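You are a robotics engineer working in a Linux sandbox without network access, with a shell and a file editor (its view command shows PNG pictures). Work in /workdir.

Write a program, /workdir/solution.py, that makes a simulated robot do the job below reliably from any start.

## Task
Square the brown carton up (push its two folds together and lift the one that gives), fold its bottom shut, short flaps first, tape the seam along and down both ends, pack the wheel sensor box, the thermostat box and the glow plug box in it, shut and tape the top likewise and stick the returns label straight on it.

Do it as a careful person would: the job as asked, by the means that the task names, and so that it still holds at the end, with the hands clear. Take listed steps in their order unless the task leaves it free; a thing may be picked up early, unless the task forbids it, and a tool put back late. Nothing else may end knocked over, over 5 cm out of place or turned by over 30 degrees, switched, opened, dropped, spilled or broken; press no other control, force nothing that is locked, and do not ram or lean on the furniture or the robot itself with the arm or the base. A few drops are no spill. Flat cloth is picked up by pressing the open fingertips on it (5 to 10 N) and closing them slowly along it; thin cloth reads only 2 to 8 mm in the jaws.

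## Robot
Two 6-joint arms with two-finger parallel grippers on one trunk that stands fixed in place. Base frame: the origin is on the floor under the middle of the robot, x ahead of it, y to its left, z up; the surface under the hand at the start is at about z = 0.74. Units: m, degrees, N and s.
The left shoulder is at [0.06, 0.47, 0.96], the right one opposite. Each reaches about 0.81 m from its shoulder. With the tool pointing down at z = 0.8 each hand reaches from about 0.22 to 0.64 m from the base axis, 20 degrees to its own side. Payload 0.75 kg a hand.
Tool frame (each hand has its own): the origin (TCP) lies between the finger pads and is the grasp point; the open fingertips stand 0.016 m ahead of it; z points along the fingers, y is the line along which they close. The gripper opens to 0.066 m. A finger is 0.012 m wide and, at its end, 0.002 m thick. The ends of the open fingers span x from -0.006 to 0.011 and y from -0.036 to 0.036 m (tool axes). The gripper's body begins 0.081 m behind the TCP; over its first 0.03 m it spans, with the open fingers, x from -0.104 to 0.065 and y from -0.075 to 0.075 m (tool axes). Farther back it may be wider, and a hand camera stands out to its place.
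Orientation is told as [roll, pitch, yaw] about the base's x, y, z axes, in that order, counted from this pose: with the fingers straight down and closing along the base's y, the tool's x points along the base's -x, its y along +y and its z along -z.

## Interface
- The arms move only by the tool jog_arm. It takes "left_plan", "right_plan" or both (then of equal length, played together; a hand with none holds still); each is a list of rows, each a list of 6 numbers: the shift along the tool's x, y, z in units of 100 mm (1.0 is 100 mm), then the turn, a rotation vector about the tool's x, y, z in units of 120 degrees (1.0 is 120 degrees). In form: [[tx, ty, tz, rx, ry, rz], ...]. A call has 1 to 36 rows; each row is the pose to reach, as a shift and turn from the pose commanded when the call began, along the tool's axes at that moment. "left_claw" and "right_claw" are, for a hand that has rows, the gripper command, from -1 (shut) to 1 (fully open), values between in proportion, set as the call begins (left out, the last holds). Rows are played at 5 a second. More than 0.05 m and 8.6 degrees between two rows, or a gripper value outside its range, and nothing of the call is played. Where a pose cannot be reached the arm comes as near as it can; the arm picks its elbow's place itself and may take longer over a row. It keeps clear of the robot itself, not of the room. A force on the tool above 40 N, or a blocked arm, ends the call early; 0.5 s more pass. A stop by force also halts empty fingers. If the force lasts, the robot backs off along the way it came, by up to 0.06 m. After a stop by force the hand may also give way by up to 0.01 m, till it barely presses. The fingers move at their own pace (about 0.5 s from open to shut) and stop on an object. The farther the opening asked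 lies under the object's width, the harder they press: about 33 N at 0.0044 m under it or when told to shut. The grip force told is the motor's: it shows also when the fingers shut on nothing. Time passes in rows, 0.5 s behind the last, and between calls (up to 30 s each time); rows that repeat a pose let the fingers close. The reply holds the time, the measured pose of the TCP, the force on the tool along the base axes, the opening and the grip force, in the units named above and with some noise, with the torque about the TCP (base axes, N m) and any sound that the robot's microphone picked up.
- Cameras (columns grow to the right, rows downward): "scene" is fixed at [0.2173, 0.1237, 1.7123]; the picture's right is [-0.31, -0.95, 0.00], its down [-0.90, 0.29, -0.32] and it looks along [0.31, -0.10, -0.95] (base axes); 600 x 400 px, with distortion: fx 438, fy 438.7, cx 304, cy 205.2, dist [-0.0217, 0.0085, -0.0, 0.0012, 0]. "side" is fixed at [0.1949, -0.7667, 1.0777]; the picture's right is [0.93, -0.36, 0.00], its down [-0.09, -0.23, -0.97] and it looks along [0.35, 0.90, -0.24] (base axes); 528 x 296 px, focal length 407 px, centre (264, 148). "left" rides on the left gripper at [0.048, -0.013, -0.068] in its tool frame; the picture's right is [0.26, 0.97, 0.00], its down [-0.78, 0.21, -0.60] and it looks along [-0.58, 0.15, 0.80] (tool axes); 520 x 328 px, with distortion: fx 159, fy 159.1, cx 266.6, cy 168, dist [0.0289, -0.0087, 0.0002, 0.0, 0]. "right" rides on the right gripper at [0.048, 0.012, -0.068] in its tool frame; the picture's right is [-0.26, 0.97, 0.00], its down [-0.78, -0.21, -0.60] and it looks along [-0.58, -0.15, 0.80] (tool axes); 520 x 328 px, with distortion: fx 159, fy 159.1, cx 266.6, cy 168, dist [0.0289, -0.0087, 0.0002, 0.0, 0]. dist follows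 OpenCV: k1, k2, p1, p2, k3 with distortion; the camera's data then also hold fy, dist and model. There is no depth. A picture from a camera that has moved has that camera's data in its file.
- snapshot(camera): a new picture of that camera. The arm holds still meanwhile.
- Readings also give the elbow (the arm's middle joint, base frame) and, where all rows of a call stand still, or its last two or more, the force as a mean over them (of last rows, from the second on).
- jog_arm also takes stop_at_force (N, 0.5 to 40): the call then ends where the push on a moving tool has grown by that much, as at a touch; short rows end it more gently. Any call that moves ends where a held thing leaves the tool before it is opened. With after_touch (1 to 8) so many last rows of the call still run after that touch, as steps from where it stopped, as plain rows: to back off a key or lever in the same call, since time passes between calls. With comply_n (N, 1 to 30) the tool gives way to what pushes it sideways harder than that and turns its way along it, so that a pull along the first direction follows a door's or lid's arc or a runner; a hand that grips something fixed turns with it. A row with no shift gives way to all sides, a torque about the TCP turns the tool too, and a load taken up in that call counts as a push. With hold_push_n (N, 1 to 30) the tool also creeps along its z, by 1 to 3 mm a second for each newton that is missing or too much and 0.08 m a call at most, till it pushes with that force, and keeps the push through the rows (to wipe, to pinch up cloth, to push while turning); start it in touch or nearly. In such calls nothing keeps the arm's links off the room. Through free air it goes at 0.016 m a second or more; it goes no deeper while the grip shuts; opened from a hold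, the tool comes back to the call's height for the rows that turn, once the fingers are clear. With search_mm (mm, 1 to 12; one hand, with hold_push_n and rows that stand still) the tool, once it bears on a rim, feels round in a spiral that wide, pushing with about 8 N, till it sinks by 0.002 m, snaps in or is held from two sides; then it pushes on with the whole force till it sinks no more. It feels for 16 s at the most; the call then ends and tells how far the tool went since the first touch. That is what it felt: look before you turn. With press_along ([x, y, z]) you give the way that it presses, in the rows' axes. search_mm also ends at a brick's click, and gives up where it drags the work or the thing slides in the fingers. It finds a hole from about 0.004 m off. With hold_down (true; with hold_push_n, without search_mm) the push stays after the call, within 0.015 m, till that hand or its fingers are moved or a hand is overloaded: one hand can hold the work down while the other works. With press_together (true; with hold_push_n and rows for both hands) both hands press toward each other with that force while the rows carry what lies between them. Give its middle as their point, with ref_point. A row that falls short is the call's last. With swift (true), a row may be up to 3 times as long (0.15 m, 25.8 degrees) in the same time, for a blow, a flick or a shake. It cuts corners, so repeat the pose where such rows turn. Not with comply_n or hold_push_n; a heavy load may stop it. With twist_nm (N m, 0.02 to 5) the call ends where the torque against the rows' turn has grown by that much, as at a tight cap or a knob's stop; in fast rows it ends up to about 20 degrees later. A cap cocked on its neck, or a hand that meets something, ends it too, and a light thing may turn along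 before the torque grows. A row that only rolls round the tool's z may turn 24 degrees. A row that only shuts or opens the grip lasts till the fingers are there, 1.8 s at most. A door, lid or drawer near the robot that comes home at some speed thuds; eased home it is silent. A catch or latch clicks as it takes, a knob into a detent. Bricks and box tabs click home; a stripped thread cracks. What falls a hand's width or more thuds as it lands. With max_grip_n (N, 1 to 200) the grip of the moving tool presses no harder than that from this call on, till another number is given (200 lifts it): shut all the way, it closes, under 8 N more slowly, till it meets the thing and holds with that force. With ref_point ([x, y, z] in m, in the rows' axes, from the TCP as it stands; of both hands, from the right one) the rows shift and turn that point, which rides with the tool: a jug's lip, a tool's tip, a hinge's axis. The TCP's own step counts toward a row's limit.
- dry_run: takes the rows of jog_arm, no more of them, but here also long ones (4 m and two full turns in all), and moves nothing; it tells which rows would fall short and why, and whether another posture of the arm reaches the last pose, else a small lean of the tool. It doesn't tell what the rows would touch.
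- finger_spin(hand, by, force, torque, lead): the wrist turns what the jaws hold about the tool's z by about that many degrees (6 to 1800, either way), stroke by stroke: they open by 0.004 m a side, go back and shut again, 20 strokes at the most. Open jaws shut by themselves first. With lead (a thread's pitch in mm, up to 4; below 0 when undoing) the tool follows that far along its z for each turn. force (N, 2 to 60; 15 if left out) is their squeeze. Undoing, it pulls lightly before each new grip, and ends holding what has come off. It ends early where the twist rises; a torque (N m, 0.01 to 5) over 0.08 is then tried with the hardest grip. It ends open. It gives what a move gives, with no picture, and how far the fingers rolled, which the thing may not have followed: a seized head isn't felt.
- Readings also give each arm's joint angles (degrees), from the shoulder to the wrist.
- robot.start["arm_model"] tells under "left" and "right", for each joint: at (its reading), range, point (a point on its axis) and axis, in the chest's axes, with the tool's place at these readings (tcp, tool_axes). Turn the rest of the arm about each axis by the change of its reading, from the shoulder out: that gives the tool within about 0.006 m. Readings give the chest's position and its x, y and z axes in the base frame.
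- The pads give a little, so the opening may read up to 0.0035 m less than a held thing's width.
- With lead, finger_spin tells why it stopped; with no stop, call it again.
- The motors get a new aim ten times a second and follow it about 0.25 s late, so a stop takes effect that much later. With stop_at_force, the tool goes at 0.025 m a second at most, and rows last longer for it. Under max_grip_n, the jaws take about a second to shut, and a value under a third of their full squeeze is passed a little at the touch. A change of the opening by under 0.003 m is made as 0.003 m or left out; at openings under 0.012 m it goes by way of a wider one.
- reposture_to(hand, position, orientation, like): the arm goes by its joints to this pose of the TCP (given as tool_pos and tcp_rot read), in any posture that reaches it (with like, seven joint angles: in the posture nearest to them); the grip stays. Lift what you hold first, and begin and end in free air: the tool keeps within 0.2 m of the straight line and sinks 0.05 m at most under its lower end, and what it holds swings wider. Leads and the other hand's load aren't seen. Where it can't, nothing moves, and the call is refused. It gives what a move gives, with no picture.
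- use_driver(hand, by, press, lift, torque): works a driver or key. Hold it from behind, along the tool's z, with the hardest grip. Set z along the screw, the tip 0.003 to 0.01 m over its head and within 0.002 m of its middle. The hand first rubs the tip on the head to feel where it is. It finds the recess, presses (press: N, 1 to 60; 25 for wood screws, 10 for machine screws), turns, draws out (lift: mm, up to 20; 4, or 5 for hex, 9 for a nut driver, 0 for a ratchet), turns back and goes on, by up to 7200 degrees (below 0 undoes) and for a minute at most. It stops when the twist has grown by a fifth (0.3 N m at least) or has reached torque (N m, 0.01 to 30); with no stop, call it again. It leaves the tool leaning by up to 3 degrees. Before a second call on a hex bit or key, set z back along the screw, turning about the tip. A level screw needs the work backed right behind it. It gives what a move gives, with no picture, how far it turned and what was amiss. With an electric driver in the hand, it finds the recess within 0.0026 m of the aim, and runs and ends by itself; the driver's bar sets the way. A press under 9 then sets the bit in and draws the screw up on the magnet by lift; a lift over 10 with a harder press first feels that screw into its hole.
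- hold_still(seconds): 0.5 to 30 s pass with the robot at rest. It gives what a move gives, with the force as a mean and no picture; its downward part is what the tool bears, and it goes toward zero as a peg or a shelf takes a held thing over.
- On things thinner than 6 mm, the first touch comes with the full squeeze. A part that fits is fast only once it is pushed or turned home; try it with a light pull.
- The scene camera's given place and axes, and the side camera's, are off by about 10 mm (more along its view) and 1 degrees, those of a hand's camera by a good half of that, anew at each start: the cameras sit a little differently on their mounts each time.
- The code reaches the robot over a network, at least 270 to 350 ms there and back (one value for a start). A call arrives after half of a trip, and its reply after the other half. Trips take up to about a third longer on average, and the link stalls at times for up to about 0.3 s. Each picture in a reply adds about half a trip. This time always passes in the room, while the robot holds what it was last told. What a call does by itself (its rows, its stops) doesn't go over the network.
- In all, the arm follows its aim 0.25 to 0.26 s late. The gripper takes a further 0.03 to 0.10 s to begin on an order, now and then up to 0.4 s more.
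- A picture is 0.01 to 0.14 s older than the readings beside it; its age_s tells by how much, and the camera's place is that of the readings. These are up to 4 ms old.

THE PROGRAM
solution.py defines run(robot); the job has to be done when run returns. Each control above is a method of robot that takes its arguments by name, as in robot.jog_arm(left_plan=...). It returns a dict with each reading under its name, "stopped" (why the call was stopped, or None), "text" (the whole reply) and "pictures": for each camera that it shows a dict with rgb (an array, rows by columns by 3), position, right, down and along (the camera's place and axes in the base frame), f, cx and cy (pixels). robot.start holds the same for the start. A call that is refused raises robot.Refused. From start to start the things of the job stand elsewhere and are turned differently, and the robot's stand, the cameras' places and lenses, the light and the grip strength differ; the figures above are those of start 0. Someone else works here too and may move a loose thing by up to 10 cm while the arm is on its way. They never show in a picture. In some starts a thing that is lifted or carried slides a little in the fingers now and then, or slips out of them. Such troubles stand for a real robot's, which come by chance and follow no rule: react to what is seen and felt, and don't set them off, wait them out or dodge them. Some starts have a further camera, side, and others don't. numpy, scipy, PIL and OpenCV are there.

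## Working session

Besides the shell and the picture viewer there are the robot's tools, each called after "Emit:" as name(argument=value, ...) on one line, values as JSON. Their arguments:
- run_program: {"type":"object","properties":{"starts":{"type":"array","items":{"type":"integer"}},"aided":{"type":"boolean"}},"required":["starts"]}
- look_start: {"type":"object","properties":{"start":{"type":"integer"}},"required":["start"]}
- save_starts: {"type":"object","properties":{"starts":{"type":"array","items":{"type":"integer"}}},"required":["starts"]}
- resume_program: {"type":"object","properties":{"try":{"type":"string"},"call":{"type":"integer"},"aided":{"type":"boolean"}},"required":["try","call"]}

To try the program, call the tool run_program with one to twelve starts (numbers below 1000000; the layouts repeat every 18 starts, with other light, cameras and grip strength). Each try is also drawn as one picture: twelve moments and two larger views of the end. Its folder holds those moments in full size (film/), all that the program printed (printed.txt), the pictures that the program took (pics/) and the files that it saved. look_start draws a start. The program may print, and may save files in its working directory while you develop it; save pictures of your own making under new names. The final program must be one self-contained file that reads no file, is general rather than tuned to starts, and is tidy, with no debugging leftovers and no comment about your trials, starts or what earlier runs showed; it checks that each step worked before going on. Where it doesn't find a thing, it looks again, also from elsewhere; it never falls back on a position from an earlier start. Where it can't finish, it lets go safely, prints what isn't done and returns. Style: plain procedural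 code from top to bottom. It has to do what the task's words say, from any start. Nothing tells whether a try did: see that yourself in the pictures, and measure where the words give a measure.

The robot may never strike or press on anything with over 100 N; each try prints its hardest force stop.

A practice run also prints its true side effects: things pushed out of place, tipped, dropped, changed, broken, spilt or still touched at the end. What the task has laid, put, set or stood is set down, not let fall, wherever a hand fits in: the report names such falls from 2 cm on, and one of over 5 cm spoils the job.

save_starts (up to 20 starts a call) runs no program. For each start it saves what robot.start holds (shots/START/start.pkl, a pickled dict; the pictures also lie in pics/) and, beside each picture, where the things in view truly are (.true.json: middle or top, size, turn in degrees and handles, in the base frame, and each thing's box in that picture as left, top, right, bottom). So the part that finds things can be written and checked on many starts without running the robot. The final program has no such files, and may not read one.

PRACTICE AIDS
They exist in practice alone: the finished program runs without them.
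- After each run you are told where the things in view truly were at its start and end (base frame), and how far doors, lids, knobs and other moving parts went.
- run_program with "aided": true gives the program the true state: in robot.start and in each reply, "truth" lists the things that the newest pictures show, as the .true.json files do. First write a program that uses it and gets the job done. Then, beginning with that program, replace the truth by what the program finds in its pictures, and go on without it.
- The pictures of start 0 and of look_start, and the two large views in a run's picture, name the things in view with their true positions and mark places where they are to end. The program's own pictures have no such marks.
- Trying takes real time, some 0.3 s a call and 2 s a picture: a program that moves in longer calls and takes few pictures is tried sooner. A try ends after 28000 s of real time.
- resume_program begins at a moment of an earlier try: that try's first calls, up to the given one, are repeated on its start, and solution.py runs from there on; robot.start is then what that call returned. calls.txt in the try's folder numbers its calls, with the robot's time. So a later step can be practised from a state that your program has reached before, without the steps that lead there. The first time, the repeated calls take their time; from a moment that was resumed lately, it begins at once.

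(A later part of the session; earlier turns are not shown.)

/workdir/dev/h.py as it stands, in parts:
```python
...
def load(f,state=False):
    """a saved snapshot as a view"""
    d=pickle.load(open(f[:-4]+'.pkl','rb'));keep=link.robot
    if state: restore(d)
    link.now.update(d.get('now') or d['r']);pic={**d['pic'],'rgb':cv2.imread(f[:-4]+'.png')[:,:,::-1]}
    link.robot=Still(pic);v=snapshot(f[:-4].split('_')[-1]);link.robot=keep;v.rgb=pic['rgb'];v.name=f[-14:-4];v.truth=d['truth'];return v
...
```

```bash
cd /workdir && cat src/5_carton.py src/6_seal.py
```

```text
# ---------------------------------------------------------------- squaring and turning the carton

# Where the carton stands (x, y, yaw) while it is folded, taped, packed and labelled.
WORK = (0.435, -0.05, 37)


def level_frame(state):
    """The carton's middle, and level axes with y along its seam."""
    return state[:3].copy(), spin(Z, state[YAW])


def sheared(state, angle):
    """The state of the lying carton once its short walls have swung to an angle."""
    other = state.copy()
    other[:3] += spin(Z, state[YAW])[:, 1] * WIDE / 2 * (cos(state[SHEAR]) - cos(angle))
    other[SHEAR] = angle
    return on_bench("carton", other)


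def pin_pose(state, inward, height):
    """The left fingertips, flat, at the edge of the lying carton's lowest flap."""
    middle, axes = level_frame(sheared(state, 90))
    spot = vec(-LONG_HINGE - FLAP + inward, -0.035, BENCH + height - middle[2])
    return compose((middle, axes), tip_at(spot, pointing(-25, 39, -90), y=0.002))


def lifting_way(state, first, last, gap=0.0):
    """The right fingers' way as they push the right fold toward the left one and lift it."""
    middle, axes = level_frame(sheared(state, 90))
    way = []
    for angle in np.linspace(first, last, 1 + int(abs(last - first) / 4)):
        lean = np.interp(angle, (0, 20, 60, 90), (3, 15, 50, 55))
        fold = spin(X, -angle) @ vec(np.interp(angle, (60, 90), (0, 0.035)), -0.167, -0.004)
        press = vec(0, np.interp(angle, (2, 15), (0.003, 0.015)), np.interp(angle, (2, 30), (0.01, 0.003)))
        spot = vec(-0.07, -0.123, -WIDE / 2) + fold + spin(X, -max(angle, 90 - lean)) @ (press - Z * gap)
        way.append(compose((middle, axes), tip_at(spot, pointing(90, 90 - lean), x=-0.006)))
    return way


def squaring_ways(state):
    beside = lifting_way(state, state[SHEAR], state[SHEAR], 0.016)
    return {"left": [pin_pose(state, -0.018, 0.04), pin_pose(state, -0.018, 0)],
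            "right": [shifted(beside[0], Z * 0.06)] + beside + lifting_way(state, state[SHEAR], 133)[::5]}


def room_to_square(state):
    """How much room there is for the hands and for the flat carton itself."""
    middle, axes = level_frame(state)
    spots = middle + np.array(list(product(np.linspace(-0.137, 0.137, 9), np.linspace(-0.205, 0.205, 13), [0.01]))) @ axes.T
    return min(*[room(hand, way, 0, ("carton", *BOXES)) for hand, way in squaring_ways(state).items()],
               *[distance(spots, block).min() - 0.015 for name in ("gun", "feeder", "leaflet") for block in blocks(name)])


def dragging_way(start, end, axes):
    """Fingertips press on a spot and drag it to another. They go a little beyond it, as the arm gives."""
    beyond = end + (end - start) * 0.01 / max(norm(end - start), 0.008)
    spots = [start + Z * 0.05, start - Z * 0.012, beyond - Z * 0.012, end - Z * 0.004, end + Z * 0.05]
    return [tip_at(spot, axes, x=0.006) for spot in spots]


def slide_flat():
    """Drag the flat carton to where there is room to square it."""
    state = things["carton"].state
    goals = [np.r_[x, y, state[2:YAW], 0, state[SHEAR:]] for y in np.arange(-0.01, 0.1, 0.01) for x in (0.48, 0.46, 0.44)]

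    def plan():
        goal = max(goals, key=lambda goal: min(room_to_square(goal), 0.012))
        spots = {hand: [middle + axes @ vec(-0.02, 0.11 * SIDE[hand], 0.003) for middle, axes in map(level_frame, (state, goal))]
                 for hand in SIDE}
        return {hand: dragging_way(*spots[hand], pointing(-30 * SIDE[hand], 70)) for hand in SIDE}

    for _ in range(4):
        if state[SHEAR] > 10 or abs(state[YAW]) < 6 and state[1] < 0.05 and room_to_square(state) > 0.002:
            return
        move(approach("carton", plan, 0.02), step=0.008, free=True)
        look("carton")
    raise Trouble("there is no room to square the carton")


def pin_lower_layer(state):
    """Feel for the bench, then set the left fingertips on the strip of the lowest flap that sticks out."""
    def height():
        position, axes = actual("left")
        return (position + axes @ vec(0, 0.002, 0.016))[2] - BENCH

    move({"left": pin_pose(state, -0.016, 0.01)}, step=0.01, free=True)
    move({"left": pin_pose(state, -0.016, -0.007)}, step=0.005)
    bench = height()
    move({"left": pin_pose(state, -0.017, bench + 0.009)}, free=True)
    move({"left": pin_pose(state, -0.01, bench + 0.0065)}, free=True)
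    inward = 0.015 * (state[SHEAR] > 20)
    move({"left": [pin_pose(state, inward + x, bench + z) for x, z in ((0.004, 0.0065), (0.01, 0), (0.007, -0.012))]}, step=0.003)
    print("pin", round(bench * 1000, 1), round((height() - bench) * 1000, 1))


def square_up():
    """Push the right fold in against the pinned lower layer, lift it, and hold it past upright till it stays square."""
    state = things["carton"].state
    seek("carton", [sheared(state, angle) for angle in ((2,) if state[SHEAR] < 10 else (2, 45, 65, 85))])
    slide_flat()
    ways = approach("carton", lambda: squaring_ways(state), 0, BOXES)
    start = state.copy()
    pin_lower_layer(start)
    try:
        move({"right": ways["right"][:2]}, step=0.01, free=True)
        state[:] = sheared(start, 90)
        move({"right": lifting_way(start, start[SHEAR], 133)}, step=0.015)
        call("hold_still", seconds=20)
        move({"right": lifting_way(start, 133, 70)}, free=True)
    finally:
        back = -level_frame(start)[1][:, 0]
        move({"left": [meant("left", back * x + Z * z) for x, z in ((0.005, 0.014), (0.035, 0.018), (0.045, 0.07))]},
             step=0.008, free=True)
    call("hold_still", seconds=3)
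    look("carton", SIDE, [sheared(start, angle) for angle in (2, 70, 90)])
    if abs(state[SHEAR] - 90) > 6:
        raise Trouble("the carton did not stay square")


def carton_way(x, y, pitch, yaw):
    """Poses that lift the carton just off the bench, turn it and set it down at a place."""
    start = things["carton"].state
    way, changing = [pose_of(start)], [0, 1, PITCH, YAW]
    for share in np.linspace(0, 1, 10):
        state = start.copy()
        state[changing] += ((x, y, pitch, yaw) - start[changing]) * np.clip(share * vec(1.2, 1.5, 1, 1.5) - [0.2, 0, 0, 0], 0, 1)
        way.append(shifted(pose_of(on_bench("carton", state)), Z * 0.014))
    return way + [shifted(way[-1], -Z * 0.015)]


def flap_holds(dip, depth):
    """For each hand, in the carton's axes, the pose that has the tip of an open short flap between the jaws."""
    state = things["carton"].state
    end = 1 if state[FLAPS[-1][0]] > 45 else -1
    axes = spin(Y, -state[PITCH]) @ pointing(0, dip)
    return {hand: (carton_blocks(state)[flap - SHEAR - 1].middle + Z * end * (FLAP / 2 - depth), axes)
            for hand, flap in zip(SIDE, FLAPS[end])}


def carry(x, y, pitch, yaw):
    """Take the carton by its open short flaps and stand it at a place, those flaps up."""
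    state = things["carton"].state
    dip = 68 if pitch == state[PITCH] else 22

    def plan():
        way, near, at = carton_way(x, y, pitch, yaw), flap_holds(dip, -0.035), flap_holds(dip, 0.013)
        return {hand: [compose(way[0], near[hand])] + [compose(pose, at[hand]) for pose in way]
                + [(compose(way[-1], near[hand])[0], pointing(yaw, 68))] for hand in SIDE}

    ways = approach("carton", plan, 0.04)
    move({hand: way[:2] for hand, way in ways.items()}, step=0.01)
    try:
        grip(SIDE, 15, 0.0005, 0.008)
        move({hand: way[2:-2] for hand, way in ways.items()}, step=0.014)
        move({hand: way[-2] for hand, way in ways.items()}, step=0.005)
        state[:] = on_bench("carton", [x, y, 0, 0, pitch, yaw, *state[SHEAR:]])
    finally:
        set_jaws(SIDE, 0.03)
    move({hand: way[-1] for hand, way in ways.items()}, step=0.01, free=True)
    look("carton", SIDE)


def stand_up(pitch):
    """Bring the carton from lying, with open flaps toward the robot, to standing at the working place."""
    state = things["carton"].state
    if state[PITCH] != pitch:
        carry(0.41, 0, pitch, 0)
    to_work()


def to_work():
    state = things["carton"].state
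    for _ in range(3):
        if norm(state[:2] - WORK[:2]) < 0.02 and abs(state[YAW] - WORK[2]) < 6:
            return
        carry(*WORK[:2], state[PITCH], WORK[2])
    raise Trouble("the carton does not get to the working place")


def lay_down():
    """Take the carton, its bottom up, between the fingertips of both hands and lay it with its open top toward the robot."""
    state = things["carton"].state

    def squeeze(hand, depth):
        axes = pointing(-90 * SIDE[hand], 8 * (hand == "right"))
        spot = tip_at(vec(-0.042, SIDE[hand] * (END + BOARD / 2 - depth), 0.012), axes)
        return compose((np.zeros(3), spin(Y, -180)), spot)

    def plan():
        way = carton_way(0.48, 0.03, 270, 0)
        return {hand: [compose(way[0], squeeze(hand, -0.025))] + [compose(pose, squeeze(hand, 0.0055)) for pose in way]
                + [compose(way[-1], squeeze(hand, -0.025))] for hand in SIDE}

    ways = approach("carton", plan, 0.045)
    move({hand: way[:2] for hand, way in ways.items()}, step=0.005)
    move({hand: way[2:-2] for hand, way in ways.items()}, step=0.012)
    move({hand: way[-2:] for hand, way in ways.items()}, step=0.006, free=True)
    state[:] = on_bench("carton", [0.48, 0.03, 0, 0, 270, 0, *state[SHEAR:]])
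    look("carton")
# ---------------------------------------------------------------- folding and taping

GUN_GRIP = vec(0.182, 0.033, 0.007), spin(Z, 180)


def upper_flaps():
    return FLAPS[round(cos(things["carton"].state[PITCH]))]


def at_carton(spot, axes, x=0.0):
    """The tool pose with the fingertips at a spot, all in the carton's level axes."""
    return compose(level_frame(things["carton"].state), tip_at(spot, axes, x))


def beside_flap(hinge, angle, radius, gap):
    """A spot outside a flap that is folded in by an angle."""
    out = unit(hinge * [1, 1, 0])
    return hinge + (Z * cos(angle) - out * sin(angle)) * radius + (out * cos(angle) + Z * sin(angle)) * gap


def fold_short_flaps():
    """Fold both short flaps far in and hold them there, so that they spring back only to level."""
    def push(hand, angle, gap=0.002):
        spot = beside_flap(vec(0, END * SIDE[hand], SHORT_HINGE), angle, np.interp(angle, (90, 135), (0.06, 0.04)), gap)
        axes = pointing(-90 if hand == "left" else 60, np.interp(angle, (0, 90, 150), (55, 60, 75)))
        return at_carton(spot + X * 0.015 * (hand == "right"), axes, np.interp(angle, (30, 60), (-0.006, 0.006)))

    def plan():
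        return {hand: [push(hand, 0, 0.03)] + [push(hand, angle) for angle in range(0, 161, 5)] for hand in SIDE}

    seek("carton")
    if things["carton"].state[upper_flaps()].max() < 20:
        to_work()
    move(approach("carton", plan, 0, BOXES))
    call("hold_still", seconds=12)
    move({hand: [push(hand, angle) for angle in range(150, 49, -10)] + [push(hand, 40, 0.06)] for hand in SIDE}, free=True)
    state, flaps = things["carton"].state, upper_flaps()[:2]
    state[flaps] = 93
    scan_flaps(look("carton", SIDE), flaps)
    if state[flaps].min() < 84:
        raise Trouble("a short flap springs up again")


def holding_pose(height):
    """The left fingertips across the seam."""
    return at_carton(vec(0.006, 0.07, LID + height), pointing(-90, 50), 0.006)


def fold_long_flaps():
    """Fold both long flaps shut, and leave the left hand holding them down."""
    def push(hand, angle, gap=0.008):
        if hand == "left":
            return at_carton(beside_flap(vec(FLANK, 0, LONG_HINGE), angle, 0.074, gap) + Y * 0.06, pointing(-110, 50))
        radius = np.interp(angle, (45, 90), (0.07, 0.05))
        return at_carton(beside_flap(vec(-FLANK, 0, LONG_HINGE), angle, radius, gap) + Y * 0.045, pointing(0, 45))

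    def plan():
        return {hand: [push(hand, 0, 0.03)] + [push(hand, angle) for angle in range(0, 91, 5)] for hand in SIDE}

    state = things["carton"].state
    move(approach("carton", plan, 0))
    state[upper_flaps()] = 90
    move({"left": holding_pose(0.006), "right": push("right", 90, -0.01)}, step=0.004, turn=3)
    set_jaws(["left"], 0.06, pause=4)
    move({"left": holding_pose(-0.012)}, step=0.004)
    move({"right": [push("right", 90, 0.015), push("right", 30, 0.05)]}, step=0.01, free=True)


def raising_path(gun):
    """Postures that grip the lying gun and tip it up on its roller, the wrist bending in the arm's own plane."""
    start, axes = compose(gun, GUN_GRIP)
    across = unit(np.cross(Z, start - shoulder("right")))
    foot = (vec(0, 0, 0.029) - GUN_GRIP[0]) @ GUN_GRIP[1]
    way = []
    for share in np.linspace(0, 1, 13):
        turned = spin(across, -64 * share) @ axes @ spin(Z, 35 * min(1, 1.2 * share))
        position = gun[0] + Z * (0.011 * sin(64 * share) - 0.029) - turned @ foot
        way.append((position - across * (across @ (position - start)), turned))
    way += [shifted(way[-1], Z * height) for height in (0.01, 0.02, 0.04, 0.06, 0.08, 0.1)]
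    return postures_along("right", way, posture_near("right", way[0], vec(0, 30, 70, 0, 80, 0)))


def take_gun():
    def plan():
        pose = compose(place("gun"), GUN_GRIP)
        return {"right": [shifted(pose, Z * 0.05), pose]}

    move(approach("gun", plan, 0.045), step=0.008)
    grip(["right"], 200, 0.017, 0.026)
    path = raising_path(place("gun"))
    hold("right", "gun", 3)
    follow({"right": path[:13]})
    arm["right"].weight = 5
    follow({"right": path[13:]})
    settle("right")


def put_gun_back():
    path = raising_path(job.gun_home)
    travel("right", path[-1])
    follow({"right": path[:11:-1]})
    arm["right"].weight = 3
    follow({"right": path[11::-1]})
    unhold("gun")
    set_pose(things["gun"].state, job.gun_home)
    set_jaws(["right"], 0.045)
    move({"right": meant("right", Z * 0.06)}, free=True)
    look("gun", ["right"])


def roller_pose(y, z, facing, pitch, force, gap=0.0):
    """The tool pose that has the gun's roller press on a spot along the seam or under it.

    facing is the way that the carton faces there, pitch that of the handle, both about the axis across the seam.
    """
    normal, handle = vec(0, sin(facing), cos(facing)), vec(0, cos(pitch), sin(pitch))
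    roller = vec(0, y, LID + z) + normal * (ROLLER + gap)
    position, axes = compose((roller, np.c_[handle, np.cross(X, handle), X]), inverse(pose_of(things["gun"].state)))
    give, twist = normal * force * vec(0, 0.0014, 0.001), np.cross(roller - position, normal * force) * 5
    return compose(level_frame(things["carton"].state), (position - give, spin(-twist) @ axes))


def draw_tape(tail):
    """Roll tape up one end, along the seam and down the other end, and cut it there."""
    def roll(*stops, **options):
        move({"right": [roller_pose(*stop) for stop in stops]}, step=0.006, turn=3, **options)

    def steadying_pose(height):
        return at_carton(vec(0.07, 0.06, LID + height), pointing(-152, 48), 0.006)

    end = END + BOARD / 2
    begin_way("right", [roller_pose(-end, 0.03, -90, 95, 0, 0.03), roller_pose(-end, -tail, -90, 95, 0, 0.015)])
    look("carton", ["left"])
    look_in_hand("gun")
    roll((-end, 0, -90, 95, 0, 0.025), (-end, -tail - 0.004, -90, 95, 0, 0.015), (-end, -tail, -90, 95, 0, 0.009), free=True)
    link.heard = ""
    roll((-end, -tail, -90, 95, 5), (-end, 0, -90, 95, 5), (-end, 0, -80, 92, 0, 0.003), (-end, 0, -40, 88, 0, 0.005),
         (-end + 0.012, 0, 0, 85, 0, 0.004), (-end + 0.014, 0, 0, 85, 15), (-0.03, 0, 0, 80, 15))
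    if "rip" not in link.heard:
        raise Trouble("the tape does not take hold")
    move({"left": meant("left", Z * 0.03)}, free=True)
    move({"left": steadying_pose(0.02)}, jaws=0)
    move({"left": steadying_pose(-0.012)}, step=0.005)
    roll((end, 0, 0, 78, 15), (end, 0, 45, 75, 0), (end, 0, 80, 60, 0, 0.004), (end, -0.015, 90, 30, 0, 0.004))
    roll((end, -0.015, 90, 30, 6), (end, -tail, 90, 30, 6))
    roll(*[(end, -tail, 90, pitch, 3) for pitch in (40, 50, 60)], (end, -tail, 90, 50, 0, 0.04))
    move({"right": [roller_pose(end, 0.05, 90, 50, 0, 0.04), roller_pose(-end - 0.08, 0.05, 90, 80, 0)]}, free=True)
    move({"left": meant("left", Z * 0.04)}, free=True)


def tape_share(views, spots, facing):
    """The share of some spots, given in the carton's level axes, at which a view shows tape."""
    middle, axes = level_frame(things["carton"].state)
    points = middle + spots @ axes.T
    seen = [sample(view.shows["orange"], project(view, points)) for view in views
            if (eye(view)[0] - points[0]) @ axes @ facing > 0.02]
    return np.max(seen, axis=0).mean()


def check_tape():
    """Look at the seam and at both ends."""
    begin_way("left", [at_carton(vec(0, 0.21, 0.06), pointing(-90, 40, 180))], 0.066, ())
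    begin_way("right", [at_carton(vec(0, -0.21, 0.08), pointing(75, 50, 180))], 0.066, ())
    views = look("carton", SIDE)
    shares = [tape_share(views, np.linspace((0.008, -0.115, LID), (0.008, 0.115, LID), 40), Z)]
    shares += [tape_share(views, np.linspace((0, s * END, LID - 0.005), (0, s * END, LID - 0.04), 10), s * Y) for s in (1, -1)]
    print("tape", np.round(shares, 2))
    if min(shares) < 0.9:
        raise Trouble("the tape does not lie all along the seam and down both ends")


def seal():
    """Shut the long flaps of the carton's upper end and tape them."""
    state = things["carton"].state
    fold_long_flaps()
    take_gun()
    draw_tape(0.058 if state[PITCH] == 180 else 0.047)
    put_gun_back()
    check_tape()
```

```bash
cd /workdir && cat src/7_pack.py src/8_job.py; echo ------; cat dev/h.py; echo ------; cat old/h_ctx5.py; echo -----; cat dev/mock.py; echo ----; cat dev/t_layouts.py
```

```text
# ---------------------------------------------------------------- packing

FLOOR = BENCH + 2 * BOARD
# For each box in turn: its place across the carton, its tilt, and how far above the floor it is let go.
SLOTS = [(-0.028, 17, 0.002), (0.028, -17, 0.002), (0.003, 0, 0.007)]


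def box_opening(name):
    return min(BOXES[name][1][1] + 0.016, 0.066)


def picking_way(name):
    """The best way to come down on a box, and the room that it has."""
    state, height = things[name].state, BOXES[name][1][2]
    poses = [(state[:3] + Z * (height / 2 - 0.004), pointing(state[YAW] + turn, 70)) for turn in (0, 180)]
    ways = [[shifted(pose, Z * 0.055), pose] for pose in poses]
    return max([(way, room("left", way, box_opening(name), [name])) for way in ways], key=lambda pair: pair[1])


def freeing_way(name):
    """The way to drag a box to the nearest place where the hand has reach and room to take it."""
    state = things[name].state
    start, top = state[:3].copy(), Z * BOXES[name][1][2] / 2
    own = blocks(name)[0]
    rim = own.middle + (np.array(list(product(np.linspace(-1, 1, 7), (-1, 0, 1), [0]))) * own.half) @ own.axes.T
    others = [block for other in things if other != name for block in blocks(other)]
    for far, turn in product((0.03, 0.06, 0.09, 0.13), range(0, 360, 30)):
        shift = spin(Z, turn) @ X * far
        clear = np.min([distance(rim + np.linspace(0 * X, shift, 9)[:, None], block).min(axis=1) for block in others], axis=0)
        state[:3] = start + shift
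        good = clear.min() > min(clear[0] - 0.001, 0.005) and state[0] > min(start[0], 0.37) and picking_way(name)[1] > 0.01
        state[:3] = start
        if good:
            return dragging_way(start + top, start + top + shift, pointing(heading(start - shoulder("left")), 60))
    raise Trouble(f"there is no way to get at the {name}")


def take_box(name):
    for _ in range(5):
        way, space = picking_way(name)
        if space < 0.001:
            move(approach(name, lambda: {"left": freeing_way(name)}, 0.02), step=0.008, free=True)
        else:
            begin_way("left", way, box_opening(name), [name])
        look(name, ["left"])
        way, space = picking_way(name)
        if space > -0.001 and norm(way[0][0] - meant("left")[0]) < 0.012 and norm(turn_between(way[0][1], meant("left")[1])) < 10:
            move({"left": way}, step=0.008, jaws=box_opening(name))
            grip(["left"], 14, BOXES[name][1][1] - 0.006, BOXES[name][1][1] + 0.004)
            hold("left", name, 1)
            move({"left": shifted(way[0], Z * 0.02)}, free=True)
            return
    raise Trouble(f"the {name} cannot be taken")


def entering_way(pose):
    """The way into the open carton, down to a pose."""
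    seam = level_frame(things["carton"].state)[1][:, 1]
    return [shifted(pose, Z * (BENCH + height - pose[0][2]) + seam * back) for height, back in ((0.25, 0.05), (0.16, 0))] + [pose]


def spread_boxes(width):
    """Push the two packed boxes to the long walls with the backs of the fingers."""
    way = entering_way(at_carton(Z * -0.027, pointing(-90, 70)))
    begin_way("left", way, 0, ("carton", *BOXES))
    move({"left": way}, step=0.012)
    set_jaws(["left"], width + 0.003, pause=4)
    move({"left": way[1::-1]}, jaws=0.045, free=True)
    for name, side in zip(job.packed, (-1, 1)):
        things[name].state[:3] += level_frame(things["carton"].state)[1][:, 0] * side * 0.03


def pack(name):
    """Set a box down in the carton, along the seam and clear of where the short flaps swing."""
    across, tilt, lift = SLOTS[len(job.packed)]
    state, size = things[name].state, BOXES[name][1]

    def plan():
        middle, axes = level_frame(things["carton"].state)
        spot = middle * [1, 1, 0] + axes[:, 0] * (across - sin(tilt) * (size[2] / 2 - 0.004))
        spot[2] = FLOOR + lift + (size[2] * cos(tilt) + size[1] * abs(sin(tilt))) / 2
        poses = [compose((spot, axes @ spin(Y, tilt) @ spin(Z, turn)), inverse(pose_of(state))) for turn in (90, -90)]
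        return {"left": entering_way(min(poses, key=lambda pose: pose[1][:, 2] @ axes[:, 1]))}

    if not things[name].holder:
        seek("carton")
        to_work()
        rest("right")
        if len(job.packed) == 2:
            spread_boxes(size[1])
        seek(name)
        take_box(name)
    approach("carton", plan, None, BOXES)
    look_in_hand(name)
    way = plan()["left"]
    move({"left": way}, step=0.012)
    unhold(name)
    set_jaws(["left"], size[1] + 0.01)
    move({"left": way[1]}, step=0.015, free=True)
    state[2:YAW] = FLOOR + size[2] / 2, 0, 0
    look(name, ["left"])
    move({"left": way[0]}, step=0.015, free=True)
    job.packed.append(name)


# ---------------------------------------------------------------- the label

def take_label():
    """Pinch the label where it sticks out of the feeder, and draw it off."""
    def plan():
        ways = []
        for azimuth in (90, 70, 50):
            pose = vec(-0.047, -0.032, 0), pointing(azimuth, 12, 90)
            shifts = [vec(-0.015, -0.04, 0.004), vec(0, -0.012, 0), 0 * X, vec(-0.01, 0, 0.004), vec(-0.04, 0, 0.03), vec(-0.05, 0, 0.1)]
            ways.append([compose(place("label"), shifted(pose, shift)) for shift in shifts])
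        return {"right": max(ways, key=lambda way: min(room("right", way, 0.03, ("label", "feeder")), 0.004))}

    seek("label")
    place_feeder()
    way = approach("label", plan, 0.03, ["feeder"])["right"]
    move({"right": way[:2]}, step=0.008, free=True)
    move({"right": way[2]}, step=0.005)
    grip(["right"], 200, -1, 0.004)
    hold("right", "label", 0)
    move({"right": way[3:]}, step=0.008, free=True)


def stick_label():
    """Lay the label on the nearer top flap, along the seam, and press it on all over."""
    def lay(height, aside=0.0):
        pose = vec(-0.042 - aside, -min(height, 0.04)**2 / 0.22, LID + height), spin(Z, -90)
        return compose(compose(level_frame(things["carton"].state), pose), pinch)

    def press(y, height):
        return at_carton(vec(-0.04, y, LID + height), pointing(-135, 52), 0.006)

    if not things["label"].holder:
        rest("left")
        take_label()
    state = things["label"].state
    pinch = inverse(pose_of(state))
    approach("carton", lambda: {"right": [lay(0.1), lay(0.011)]}, None)
    move({"right": lay(0.06)}, free=True)
    move({"right": [lay(height) for height in (0.04, 0.03, 0.02, 0.011)]}, step=0.004)
    unhold("label")
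    state[2:YAW] = BENCH + 2 * LID, 0, 0
    begin_way("left", [press(-0.035, 0.04), press(0, 0)], 0, ("carton", "label"))
    move({"left": [press(-0.035, -0.012), press(-0.035, 0.012), press(0, 0.015), press(0, -0.012)]}, step=0.008)
    move({"right": lay(0.015)}, jaws=0.013, pause=3)
    move({"right": [lay(0.015, 0.04), lay(0.05, 0.08)]}, step=0.004, free=True)
    move({"left": press(0, 0.03)}, step=0.008, free=True)
    rest("right")
    set_jaws(["left"], 0.03)
    move({"left": [at_carton(vec(-0.042, y, LID + height), pointing(-90, 55), 0.006)
                   for y in np.linspace(-0.05, 0.05, 7) for height in (0.012, -0.01, 0.012)]}, step=0.008, free=True)
    move({"left": meant("left", Z * 0.06)}, jaws=0.066, free=True)
    look("carton", ["left"])
    look("label", ["left"])
    if abs(wrap(state[YAW] - things["carton"].state[YAW], 90)) > 5:
        print("The label is stuck on, but askew.")
# ---------------------------------------------------------------- the job

def turned_states(*pitches):
    state = things["carton"].state
    return [on_bench("carton", [*state[:PITCH], pitch, *state[YAW:]]) for pitch in pitches]


def stand_bottom_up():
    seek("carton", turned_states(90, 180))
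    stand_up(180)


def turn_over():
    seek("carton", turned_states(180, 270, 360))
    if things["carton"].state[PITCH] == 180:
        lay_down()
    stand_up(360)


def clear_away():
    for hand in SIDE:
        rest(hand)


STEPS = [("finding the things", survey),
         ("squaring the carton", square_up),
         ("standing it bottom up", stand_bottom_up),
         ("folding the bottom's short flaps", fold_short_flaps),
         ("shutting and taping the bottom", seal),
         ("turning the carton over", turn_over),
         *[(f"packing the {name}", partial(pack, name)) for name in BOXES],
         ("folding the top's short flaps", fold_short_flaps),
         ("shutting and taping the top", seal),
         ("sticking the label on", stick_label),
         ("taking the hands clear", clear_away)]
------
"""dev harness: executes src/*.py in this namespace, adds truth helpers"""
import glob,pickle,os,sys,copy,traceback,time
for _f in sorted(glob.glob('/workdir/src/*.py')): exec(compile(open(_f).read(),_f,'exec'))
np.set_printoptions(precision=4,suppress=True,linewidth=200)
V=vec
D=SimpleNamespace(n=0,truth={},seen=[],mock=False,robot=None)
def fmt(v,k=1000): return '('+','.join(f'{x*k:.0f}' for x in v)+')'
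def dump():
    return dict(n=D.n,truth=D.truth,seen=D.seen,now={k:v for k,v in link.now.items() if k not in('pictures','truth')},arm=arm,scene_fix=scene_fix,
        things={k:{**vars(t),'shape':None} for k,t in things.items()},job=globals().get('job'))
def restore(st):
    D.n=st['n'];link.now.update(st['now']);D.truth=st['truth'];D.seen=st['seen'];arm.update(st['arm']);scene_fix[:]=st['scene_fix'];things.clear()
    for k,t in st['things'].items(): things[k]=SimpleNamespace(**{**t,'shape':SHAPES[k]})
    if st.get('job'): vars(job).update(vars(st['job']))
class Still:
    def __init__(s,pic): s.pic=pic
    def snapshot(s,camera): return dict(pictures={camera:s.pic})
def load(f,state=False):
    """a saved snapshot as a view"""
    d=pickle.load(open(f[:-4]+'.pkl','rb'));keep=link.robot
    if state: restore(d)
    link.now.update(d.get('now') or d['r']);pic={**d['pic'],'rgb':cv2.imread(f[:-4]+'.png')[:,:,::-1]}
    link.robot=Still(pic);v=snapshot(f[:-4].split('_')[-1]);link.robot=keep;v.rgb=pic['rgb'];v.name=f[-14:-4];v.truth=d['truth'];return v
def draw(v,names=None,sc=1,crop=None):
    im=cv2.resize((v.rgb[:,:,::-1]+(1-v.free[...,None])*V(40,0,0)).clip(0,255).astype(np.uint8),None,fx=sc,fy=sc,interpolation=cv2.INTER_CUBIC);P=[]
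    for n in names or things:
        m=match(v,n,2)
        for p,b in zip((m.pixels+.5)*sc-.5,m.belief): P.append(p);cv2.circle(im,(int(p[0]*8),int(p[1]*8)),6,(0,255,0) if b>.5 else (255,0,255),-1,cv2.LINE_AA,3)
    if crop:
        c=(np.min(P,0)+np.max(P,0))/2 if P else V(*im.shape[1::-1])/2;im=cv2.getRectSubPix(im,crop,tuple(c.round()+.5))
    cv2.putText(im,v.name,(3,12),0,.4,(0,255,255),1);return im
def sheet(ims,cols=3,out='/workdir/v/a.png'):
    h=max(i.shape[0] for i in ims);w=max(i.shape[1] for i in ims);M=np.zeros((-(-len(ims)//cols)*h,cols*w,3),np.uint8)
    for k,i in enumerate(ims): M[k//cols*h:k//cols*h+i.shape[0],k%cols*w:k%cols*w+i.shape[1]]=i
    cv2.imwrite(out,M)
def why(hand,poses):
    q=None
    for p in poses:
        ps=postures(hand,p)
        if not ps: print('  out of reach',fmt(p[0]),round(norm(p[0]-p[1]@LINKS[5]-shoulder(hand)),3));continue
        q=ps[0] if q is None else posture_near(hand,p,q)
        g=gaps(hand,q[None])[0];print('  ',fmt(p[0]),fmt(q,1),gapnames()[g.argmin()],round(g.min(),3))
def gapnames(): return [n+str(i) for n in [*FIXTURES,*[n for n in things if not things[n].holder]] for i,b in enumerate(blocks(n))]+['base','other']
def true_state(truth,like):
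    """carton state from a truth list (nan where unseen)"""
    T={t['name']:t for t in truth};s=np.full(15,np.nan)
    W=[n for n in T if n.endswith(' wall')];F=[n for n in T if 'flap' in n and('front' in n or 'back' in n)]
    for i,(e,f) in enumerate(product(('bottom','top'),('left','right','back','front'))): s[7+i]=T.get(f'brown carton {f} {e} flap',{}).get('now',np.nan)
    if W: s[6]=a=T[W[0]]['now'] if 'back' not in W[0] else 180-T[W[0]]['now']
    if W and F:
        u=-unit(V(*T[W[0]]['axis']));n=F[0];d=unit(V(*T[n]['axis']))*(1 if ('front' in n)==('bottom' in n) else -1)
        e=unit(np.cross(u,d));d=np.cross(e,u);C=[V(*T[n]['centre'])+k*(e*(.0018+.085*sin(a))-d*.085*cos(a)) for n,k in(('brown carton',1),('brown carton back wall',-1)) if n in T]
        C+=[V(*T[n]['centre'])-k*(d*(.12+.0018*sin(a))+e*.0018*cos(a)) for n,k in(('brown carton left wall',1),('brown carton right wall',-1)) if n in T]
        s[:3]=np.mean(C,0);s[5]=heading(d)-90;s[3]=np.degrees(np.arcsin(d[2]));l=u@spin(Z,s[5]);s[4]=np.degrees(np.arctan2(l[0],l[2]))
        s[4:6]=like[4:6]+wrap(s[4:6]-like[4:6])
    return s
def fs(s): return (fmt(s[:3])+' '+' '.join(f'{x+.01:.0f}' for x in s[3:7])+' '+' '.join('/'.join(f'{x+.01:.0f}' for x in s[k]) for k in FLAPS.values())).replace('nan','?').replace('-0','0')
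------
"""dev harness: executes src/*.py in this namespace, adds truth helpers"""
import glob,pickle,os,sys,copy,traceback
for _f in sorted(glob.glob('/workdir/src/*.py')): exec(compile(open(_f).read(),_f,'exec'))
np.set_printoptions(precision=4,suppress=True,linewidth=200)
V=vec
D=SimpleNamespace(n=0,truth={},seen=[],mock=False,robot=None,save=True)
STATE=['arm','obstacles']+[k for k in('world','views') if k in globals()]
def note(r):
    for t in r.get('truth',[]): D.truth[t['name']]=t
    if 'truth' in r: D.seen=[t['name'] for t in r['truth']]
class Proxy:
    def __getattr__(s,name):
        if name in('start','Refused'): return getattr(D.robot,name)
        def f(**k):
            r=getattr(D.robot,name)(**k);D.n+=1;note(r)
            if name=='snapshot':
                if not D.mock and D.save:
                    c=k['camera'];p=r['pictures'][c];cv2.imwrite(f's{D.n:03d}_{c}.png',p['rgb'][:,:,::-1])
                    pickle.dump(dict(pic={k:v for k,v in p.items() if k!='rgb'},truth=r.get('truth'),now={k:v for k,v in link.now.items() if k not in('pictures','truth')},**{k:globals()[k] for k in STATE if k!='views'}),open(f's{D.n:03d}_{c}.pkl','wb'))
            else:
                extra=[l[:160] for l in r['text'].split('\n') if not l.startswith(('time_s','left_','right_','chest','left joints','right joints','stops so far'))]
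                if extra: print(f'[{D.n}]',extra)
            return r
        return f
def begin(robot,run=None,name=None):
    D.robot=robot;D.mock=robot.mock is True;link.robot=Proxy()
    if run:
        st=pickle.load(open(f'/workdir/runs/{run}/cp_{name}.pkl','rb'));D.n=st['n'];link.now.update(st['now']);D.truth=st['truth'];D.seen=st['seen']
        for k in STATE:
            if k in st:
                g=globals()[k]
                if isinstance(g,list): g[:]=st[k]
                else: (g if isinstance(g,dict) else vars(g)).update(st[k] if isinstance(g,dict) else vars(st[k]))
        if D.mock: robot.at(arm,link.now)
    else:
        link.now.update(robot.start);note(robot.start)
        for h in SIDE: settle(h)
        if D.mock: D.truth=pickle.load(open('/workdir/runs/025_start0/cp_square.pkl','rb'))['truth']
def cp(name):
    if not D.mock: pickle.dump(dict(n=D.n,truth=D.truth,seen=D.seen,now={k:v for k,v in link.now.items() if k!='pictures'},**{k:globals()[k] for k in STATE}),open(f'cp_{name}.pkl','wb'))
    print(f'== {name} @{D.n} t={link.now["time_s"]:.0f}')
def snap(*cams):
    if not D.mock:
        for c in cams: link.robot.snapshot(camera=c)
def wait(s): call('hold_still',seconds=s)
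FIX0={'left':V(.37,1.28,-1.36,-1.95,1.68,3.71,-6.55,.06,6.69,.11,.11,-.06),'right':V(.12,.75,-1.03,-1.25,1.79,-2.59,-.27,4.41,-5.96,.31,-.06,-.09)}
def fmt(v,k=1000): return '('+','.join(f'{x*k:.0f}' for x in v)+')'
def st(*hs,tag=''):
    if D.mock: return
    o=f'[{D.n}]{tag}'
    for h in hs: o+=f" {h[0]}:e={fmt(actual(h)[0]-meant(h)[0])} F={fmt(link.now[h+'_contact_force'],1)} o={opening(h)*1000:.1f}"
    T=D.truth
    if 'brown carton back wall' in T:
        t=T.get('brown carton',dict(centre=[0],yaw=0,tilt=0))
        def a(n): return f"{T[n]['now']+.01:.0f}" if n in D.seen else '?'
        w=[T[n]['now'] if 'back' not in n else 180-T[n]['now'] for n in D.seen if n.endswith('wall')]
        o+=f" C={fmt(t['centre'])}{'' if 'brown carton' in D.seen else '?'} y{t['yaw']:.0f} t{t['tilt']} w={round(w[0]) if w else '?'} "+' '.join(e[0]+':'+'/'.join(a(f'brown carton {s} {e} flap') for s in('left','right','front','back')) for e in('bottom','top'))
    print(o)
def truebox():
    """true carton frame: centre, columns (to top, to left wall, front->back)"""
    T=D.truth
    w=[n for n in D.seen if n.endswith(' wall')][0];u=-unit(V(*T[w]['axis']))
    n=[n for n in D.seen if 'flap' in n and('front' in n or 'back' in n)][0]
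    d=unit(V(*T[n]['axis']))*(1 if ('front' in n)==('bottom' in n) else -1)
    a=T[w]['now'] if 'back' not in w else 180-T[w]['now']
    e=unit(np.cross(u,d));d=np.cross(e,u);n,k=('brown carton',1) if 'brown carton' in D.seen else('brown carton back wall',-1)
    return V(*T[n]['centre'])+k*(e*(.0018+.085*sin(a))-d*.085*cos(a)),np.c_[u,d,e]
def why(hand,poses):
    q=None
    for p in poses:
        ps=postures(hand,p)
        if not ps: print('  out of reach',fmt(p[0]),round(norm(p[0]-p[1]@LINKS[5]-shoulder(hand)),3));continue
        q=ps[0] if q is None else posture_near(hand,p,q)
        g=gaps(hand,q[None])[0];print('  ',fmt(p[0]),fmt(q,1),(list(obstacles)+['base','other'])[g.argmin()],round(g.min(),3))

_best=best_posture
def best_posture(hand,poses,*a,**k):
    r=_best(hand,poses,*a,**k)
    if r[0] is None and sys._getframe(1).f_code.co_name=='begin_way': print('NO POSTURE',hand);why(hand,poses[::max(1,len(poses)//6)]+poses[-1:])
    return r
-----
"""kinematic stand-in for the robot: finds refused rows, reach and joint-limit trouble"""
import sys,runpy; sys.path.insert(0,'/workdir/dev')
import h
from h import *
class Mock:
    mock=True
    class Refused(Exception): pass
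    def __init__(s):
        s.cmd={k:(V(.35,.3*SIDE[k],1),pointing(0,90)) for k in SIDE};s.q={k:postures(k,s.cmd[k])[0] for k in SIDE};s.o={k:.066 for k in SIDE};s.t=0;s.start=s.reply();s.said=set()
        for k in SIDE: s.cmd[k]=aim_for(k,s.q[k],np.zeros(6))
    def at(s,arm,now):
        s.cmd={k:arm[k].aim for k in SIDE};s.q={k:arm[k].q for k in SIDE};s.o={k:now[k+'_opening'] for k in SIDE}
    def reply(s):
        r=dict(time_s=s.t,stopped=None,text='time_s')
        for k in SIDE:
            p,R=tool(k,s.q[k]);r.update({k+'_tool_pos':p,k+'_tcp_rot':Rotation.from_matrix(R@DOWN).as_euler('xyz',degrees=True),k+'_contact_force':V(0,0,0),k+'_moment':V(0,0,0),k+'_opening':s.o[k],k+'_joint angles':np.insert(s.q[k],2,0)})
        return r
    def say(s,*a):
        line=[f.lineno for f in traceback.extract_stack() if f.filename.endswith('solution.py')]
        if (D.n,a[:2]) not in s.said: s.said.add((D.n,a[:2]));print('MOCK',line,*a)
    def follow(s,k,c):
        q=posture_near(k,c,s.q[k])
        if (q<LOW).any() or (q>HIGH).any(): s.say('joint limit',k,q.round())
        if np.abs(q-s.q[k]).max()>35: s.say('jump',k,s.q[k].round(),q.round())
        lo,hi=[2*q-posture_near(k,aim_for(k,q,np.ones(6)*e),q) for e in(1,-1)]
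        s.q[k]=np.clip(s.q[k],lo,hi)
    def check(s,ks):
        keep={k:arm[k].q for k in SIDE}
        for k in SIDE: arm[k].q=s.q[k]
        for k in ks:
            for n,g in zip(list(obstacles)+['base','other arm'],gaps(k,meant_joints(k)[None],s.o[k])[0]):
                if g<{'carton':-1,'bench':-.016}.get(n,0): s.say(n,k,round(g,3))
        for k in SIDE: arm[k].q=keep[k]
    def jog_arm(s,**a):
        ks=[k for k in SIDE if k+'_plan' in a];c0=dict(s.cmd)
        for i in range(len(a[ks[0]+'_plan'])):
            for k in ks:
                if k+'_claw' in a: s.o[k]=(a[k+'_claw']+1)*.033
                p0,R0=c0[k];r=a[k+'_plan'][i]
                c=(p0+R0@V(*r[:3])/10,R0@spin(V(*r[3:])*120))
                if norm(c[0]-s.cmd[k][0])>.05 or norm(turn_between(c[1],s.cmd[k][1]))>8.6: raise s.Refused('long row')
                s.cmd[k]=c;s.follow(k,c)
            s.t+=.2;s.check(ks)
        s.t+=.85
        return s.reply()
    def reposture_to(s,hand,position,orientation,like):
        s.cmd[hand]=(V(*position),Rotation.from_euler('xyz',orientation,degrees=True).as_matrix()@DOWN);s.q[hand]=np.delete(like,2);s.follow(hand,s.cmd[hand]);s.t+=3;return s.reply()
    def hold_still(s,seconds): s.t+=seconds;return s.reply()
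try: runpy.run_path(sys.argv[1] if len(sys.argv)>1 else '/workdir/solution.py')['run'](Mock())
except Trouble as e: print('TROUBLE',e,[(f.name,f.lineno) for f in traceback.extract_tb(e.__traceback__)][1:])
----
from h import *
import json
L={}
for i in range(18):
    s=pickle.load(open(f'/workdir/shots/{i}/start.pkl','rb'));link.now.update(s);things.clear();scene_fix[:]=0;T={}
    for k in SIDE: settle(k)
    for f in glob.glob(f'/workdir/shots/{i}/pics/*.true.json'):
        d=json.load(open(f))
        for t in (d if isinstance(d,list) else d.get('things',d.get('truth'))): T[t['name']]=t
    link.robot=Still(s['pictures']['scene']);v=snapshot('scene');ok={}
    for n,(g,r) in AREAS.items(): things[n]=thing(SHAPES[n],*g);ok[n]=locate([v],n,[g],r) and round(float(agreement([v],n)),2)
    known=[n for n in('label',*BOXES) if n.replace('label','returns label') in T]
    for n in known: t=T[n.replace('label','returns label')];things[n].state[[0,1,5]]=*t['centre'][:2],t['yaw']+90*(n=='label')
    fit([v],list(things),[(scene_fix,[12,12,20,1,1,1])]+[(things[n].state,[.03,.03,0,0,0,3]) for n in things if n not in known],(15,10,6,3,2))
    print(i,*[f"{n[:3]} {ok[n]} {fmt(t.state[[0,1,5]]*V(1,1,.001))}" for n,t in list(things.items())[:4]],[ok[n] for n in BOXES],flush=True)
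    L[i]={n:t.state.copy() for n,t in things.items()}
pickle.dump(L,open('/workdir/dev/layouts.pkl','wb'))
```

```bash
cd /workdir/dev && sed -i "s/return dict(pictures={camera:s.pic})/return dict(pictures={camera:s.pic},text='')/" h.py && time python3 t_layouts.py
```

```text
0 car 0.9 (480,-20,-0) gun 0.87 (557,-536,82) lab 0.72 (405,-330,0) lea 0.88 (753,-40,0) [0.84, 0.85, 0.82]
1 car 0.8 (480,-20,-0) gun 0.85 (557,-536,82) lab 0.85 (405,-330,0) lea 0.84 (752,-40,0) [0.81, 0.71, 0.82]
2 car 0.92 (480,-20,-0) gun 0.87 (556,-536,82) lab 0.72 (405,-330,0) lea 0.94 (752,-39,-0) [0.8, 0.81, 0.67]
3 car 0.85 (370,43,19) gun 0.85 (515,-565,82) lab 0.66 (278,-364,10) lea 0.82 (648,6,10) [0.79, False, 0.85]
4 car 0.73 (480,-20,0) gun 0.85 (558,-536,82) lab 0.78 (405,-330,0) lea 0.76 (754,-40,-0) [0.83, 0.86, 0.83]
5 car 0.84 (480,-20,-0) gun 0.84 (558,-536,83) lab 0.74 (405,-330,0) lea 0.73 (753,-40,0) [0.86, 0.87, 0.85]
6 car 0.79 (443,-52,8) gun 0.81 (565,-564,86) lab 0.8 (430,-346,13) lea 0.78 (650,-15,-6) [0.79, 0.86, 0.79]
7 car 0.88 (466,-22,7) gun 0.88 (454,-552,77) lab 0.64 (310,-367,-4) lea 0.84 (681,101,-9) [0.84, 0.61, 0.79]
8 car 0.91 (476,87,2) gun 0.89 (585,-562,93) lab 0.8 (416,-338,-26) lea 0.91 (731,-150,4) [0.84, 0.76, 0.84]
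9 car 0.92 (479,-21,-0) gun 0.86 (556,-535,82) lab 0.85 (405,-330,0) lea 0.94 (751,-40,0) [0.8, 0.8, False]
10 car 0.77 (480,-20,-0) gun 0.86 (558,-536,82) lab 0.78 (405,-330,0) lea 0.83 (752,-40,-0) [0.81, 0.86, 0.81]
11 car 0.85 (410,-22,22) gun 0.84 (427,-554,85) lab False (309,-347,10) lea 0.86 (632,66,-8) [0.7, 0.82, False]
12 car 0.81 (480,-20,-0) gun 0.86 (557,-536,82) lab 0.84 (405,-330,0) lea 0.78 (752,-40,-0) [0.77, 0.77, 0.85]
13 car 0.8 (480,-20,-0) gun 0.89 (558,-536,83) lab 0.83 (405,-330,0) lea 0.8 (754,-40,-0) [0.82, 0.86, 0.85]
14 car 0.87 (463,-36,-5) gun 0.84 (617,-551,89) lab 0.63 (415,-321,-2) lea 0.86 (706,79,-9) [0.68, False, 0.84]
15 car 0.9 (479,-21,-0) gun 0.86 (556,-537,82) lab 0.74 (405,-330,0) lea 0.95 (751,-41,-0) [0.81, 0.84, 0.61]
16 car 0.92 (480,-20,-0) gun 0.87 (559,-536,83) lab 0.83 (405,-330,0) lea 0.91 (753,-41,0) [0.81, 0.8, 0.81]
17 car 0.87 (480,-21,-0) gun 0.87 (558,-536,82) lab 0.85 (405,-330,0) lea 0.82 (752,-41,0) [0.81, 0.83, 0.83]
real	3m38.765s
user	3m21.399s
sys	0m15.392s
```

```bash
cd /workdir && cat solution.py; ls runs | tail -8; ls runs/065_start0 | head -30; python3 -c "
import pickle
s=pickle.load(open('shots/0/start.pkl','rb'));print(s.keys())
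d=pickle.load(open(sorted(__import__('glob').glob('runs/065_start0/s*.pkl'))[-1],'rb'));print(d['now']['text'][:300]);
for t in d['truth']: print(t)
" | cut -c1-260; tail -3 runs/065_start0/calls.txt | cut -c1-200
```

```text
import sys; sys.path.insert(0,'/workdir/dev')
from e1 import *
def run(robot):
    begin(robot,'064_start0','laid');k='right'
    c,T=V(.4255,-.057,.845),spin(Z,-49.3)
    def lab(*cams): snap(*cams);t=D.truth['returns label'];print(D.n,fmt((V(*t['centre'])-c)@T),t['yaw'],t['tilt'],t['foot_top_z'],'returns label' in D.seen,link.now[k+'_contact_force'],link.now['left_contact_force'])
    R=T@pointing(90,12,90);P=lambda u,v,z:(c+T@V(-.047+u,-.074+v,z),R)
    L=lambda u,v,z:tip_at(c+T@V(u,v,z),T@pointing(-45,52),.006)
    move({'left':meant('left')},jaws=0,pause=3)
    move({'left':[L(.035,-.04,.03),L(.035,-.04,-.012)]},step=.008);lab()
    move({'left':[L(.035,-.04,.01),L(0,-.04,.015),L(0,-.04,-.012)]},step=.008);lab('scene')
    move({k:P(0,0,.015)},jaws=.013,pause=3);lab()
    move({k:P(0,-.015,.015)},step=.004);lab();move({k:P(0,-.04,.015)},step=.004,free=True);lab('scene')
    move({k:P(0,-.06,.05)});lab();cp('free')
    move({'left':[L(0,-.04,.015),L(-.04,-.045,.015),L(-.04,-.045,-.012)]},step=.008);lab()
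    move({'left':[L(-.04,-.045,.06)]},step=.008,jaws=.066);lab('left','scene')
059_start1
059_start4
060_start0
061_start0
062_start0
063_start0
064_start0
065_start0
calls.txt
cp_free.pkl
film
film.png
pics
printed.txt
s288_scene.pkl
s288_scene.png
s292_scene.pkl
s292_scene.png
s296_left.pkl
s296_left.png
s297_scene.pkl
s297_scene.png
solution.py
dict_keys(['stopped', 'text', 'time_s', 'left_tool_pos', 'left_tcp_rot', 'left_contact_force', 'left_moment', 'left_opening', 'left_finger_force', 'left_joint angles', 'left_elbow', 'right_tool_pos', 'right_tcp_rot', 'right_contact_force', 'right_moment', 'rig
time_s: 856.7
left_tool_pos: [0.3695, -0.0503, 0.9308]
left_tcp_rot: [3.1, -39.8, -97.5]
left_contact_force: [-0.3, 0.1, -3.7]
left_moment: [-0.11, -0.03, 0.08]
left_opening: 0.0661
left_finger_force: 0.1
left_joint angles: [51.2, 34.1, 0.0, 73.6, 35.9, 46.2, -64.4]
left_elbow: [0.196, 0.3001, 1.174
{'name': 'brown carton', 'centre': [0.469, 0.0, 0.792], 'size': [0.24, 0.101, 0.004], 'yaw': -50.0, 'tilt': 90, 'foot_top_z': [0.742, 0.843]}
{'name': 'returns label', 'centre': [0.368, -0.089, 0.845], 'size': [0.076, 0.114, 0.0], 'yaw': -141.0, 'tilt': 0, 'foot_top_z': [0.845, 0.845]}
{'name': 'brown carton back top flap', 'centre': [0.37, -0.085, 0.843], 'handles': [[0.397, -0.062, 0.843]], 'moves': 'turns', 'axis': [-0.64, 0.76, 0.0], 'pivot': [0.337, -0.112, 0.843], 'now': 90.2, 'shut_open': [90.0, 0.0]}
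{'name': 'brown carton left top flap', 'centre': [0.353, 0.004, 0.839], 'handles': [[0.375, -0.022, 0.839]], 'moves': 'turns', 'axis': [0.76, 0.65, 0.0], 'pivot': [0.325, 0.037, 0.839], 'now': 90.0, 'shut_open': [90.0, 0.0]}
{'name': 'brown carton front top flap', 'centre': [0.436, -0.027, 0.843], 'handles': [[0.41, -0.05, 0.843]], 'moves': 'turns', 'axis': [0.64, -0.76, 0.0], 'pivot': [0.469, 0.0, 0.843], 'now': 90.2, 'shut_open': [90.0, 0.0]}
{'name': 'brown carton back wall', 'centre': [0.337, -0.112, 0.792], 'moves': 'turns', 'axis': [0.0, 0.0, -1.0], 'pivot': [0.416, -0.203, 0.792], 'now': 90.5, 'shut_open': [90.0, 0.0]}
{'name': 'brown carton right top flap', 'centre': [0.454, -0.116, 0.839], 'handles': [[0.431, -0.09, 0.839]], 'moves': 'turns', 'axis': [-0.76, -0.65, 0.0], 'pivot': [0.482, -0.149, 0.839], 'now': 90.0, 'shut_open': [90.0, 0.0]}
{'name': 'brown carton left wall', 'centre': [0.325, 0.037, 0.792], 'moves': 'turns', 'axis': [0.0, 0.0, -1.0], 'pivot': [0.261, -0.02, 0.792], 'now': 89.5, 'shut_open': [90.0, 0.0]}
{'name': 'label feeder', 'centre': [0.431, -0.33, 0.777], 'size': [0.12, 0.118, 0.075], 'yaw': -90.0, 'tilt': 0, 'foot_top_z': [0.74, 0.815]}
295 856.7 s jog_arm
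296 857.1 s snapshot
297 857.6 s snapshot
```

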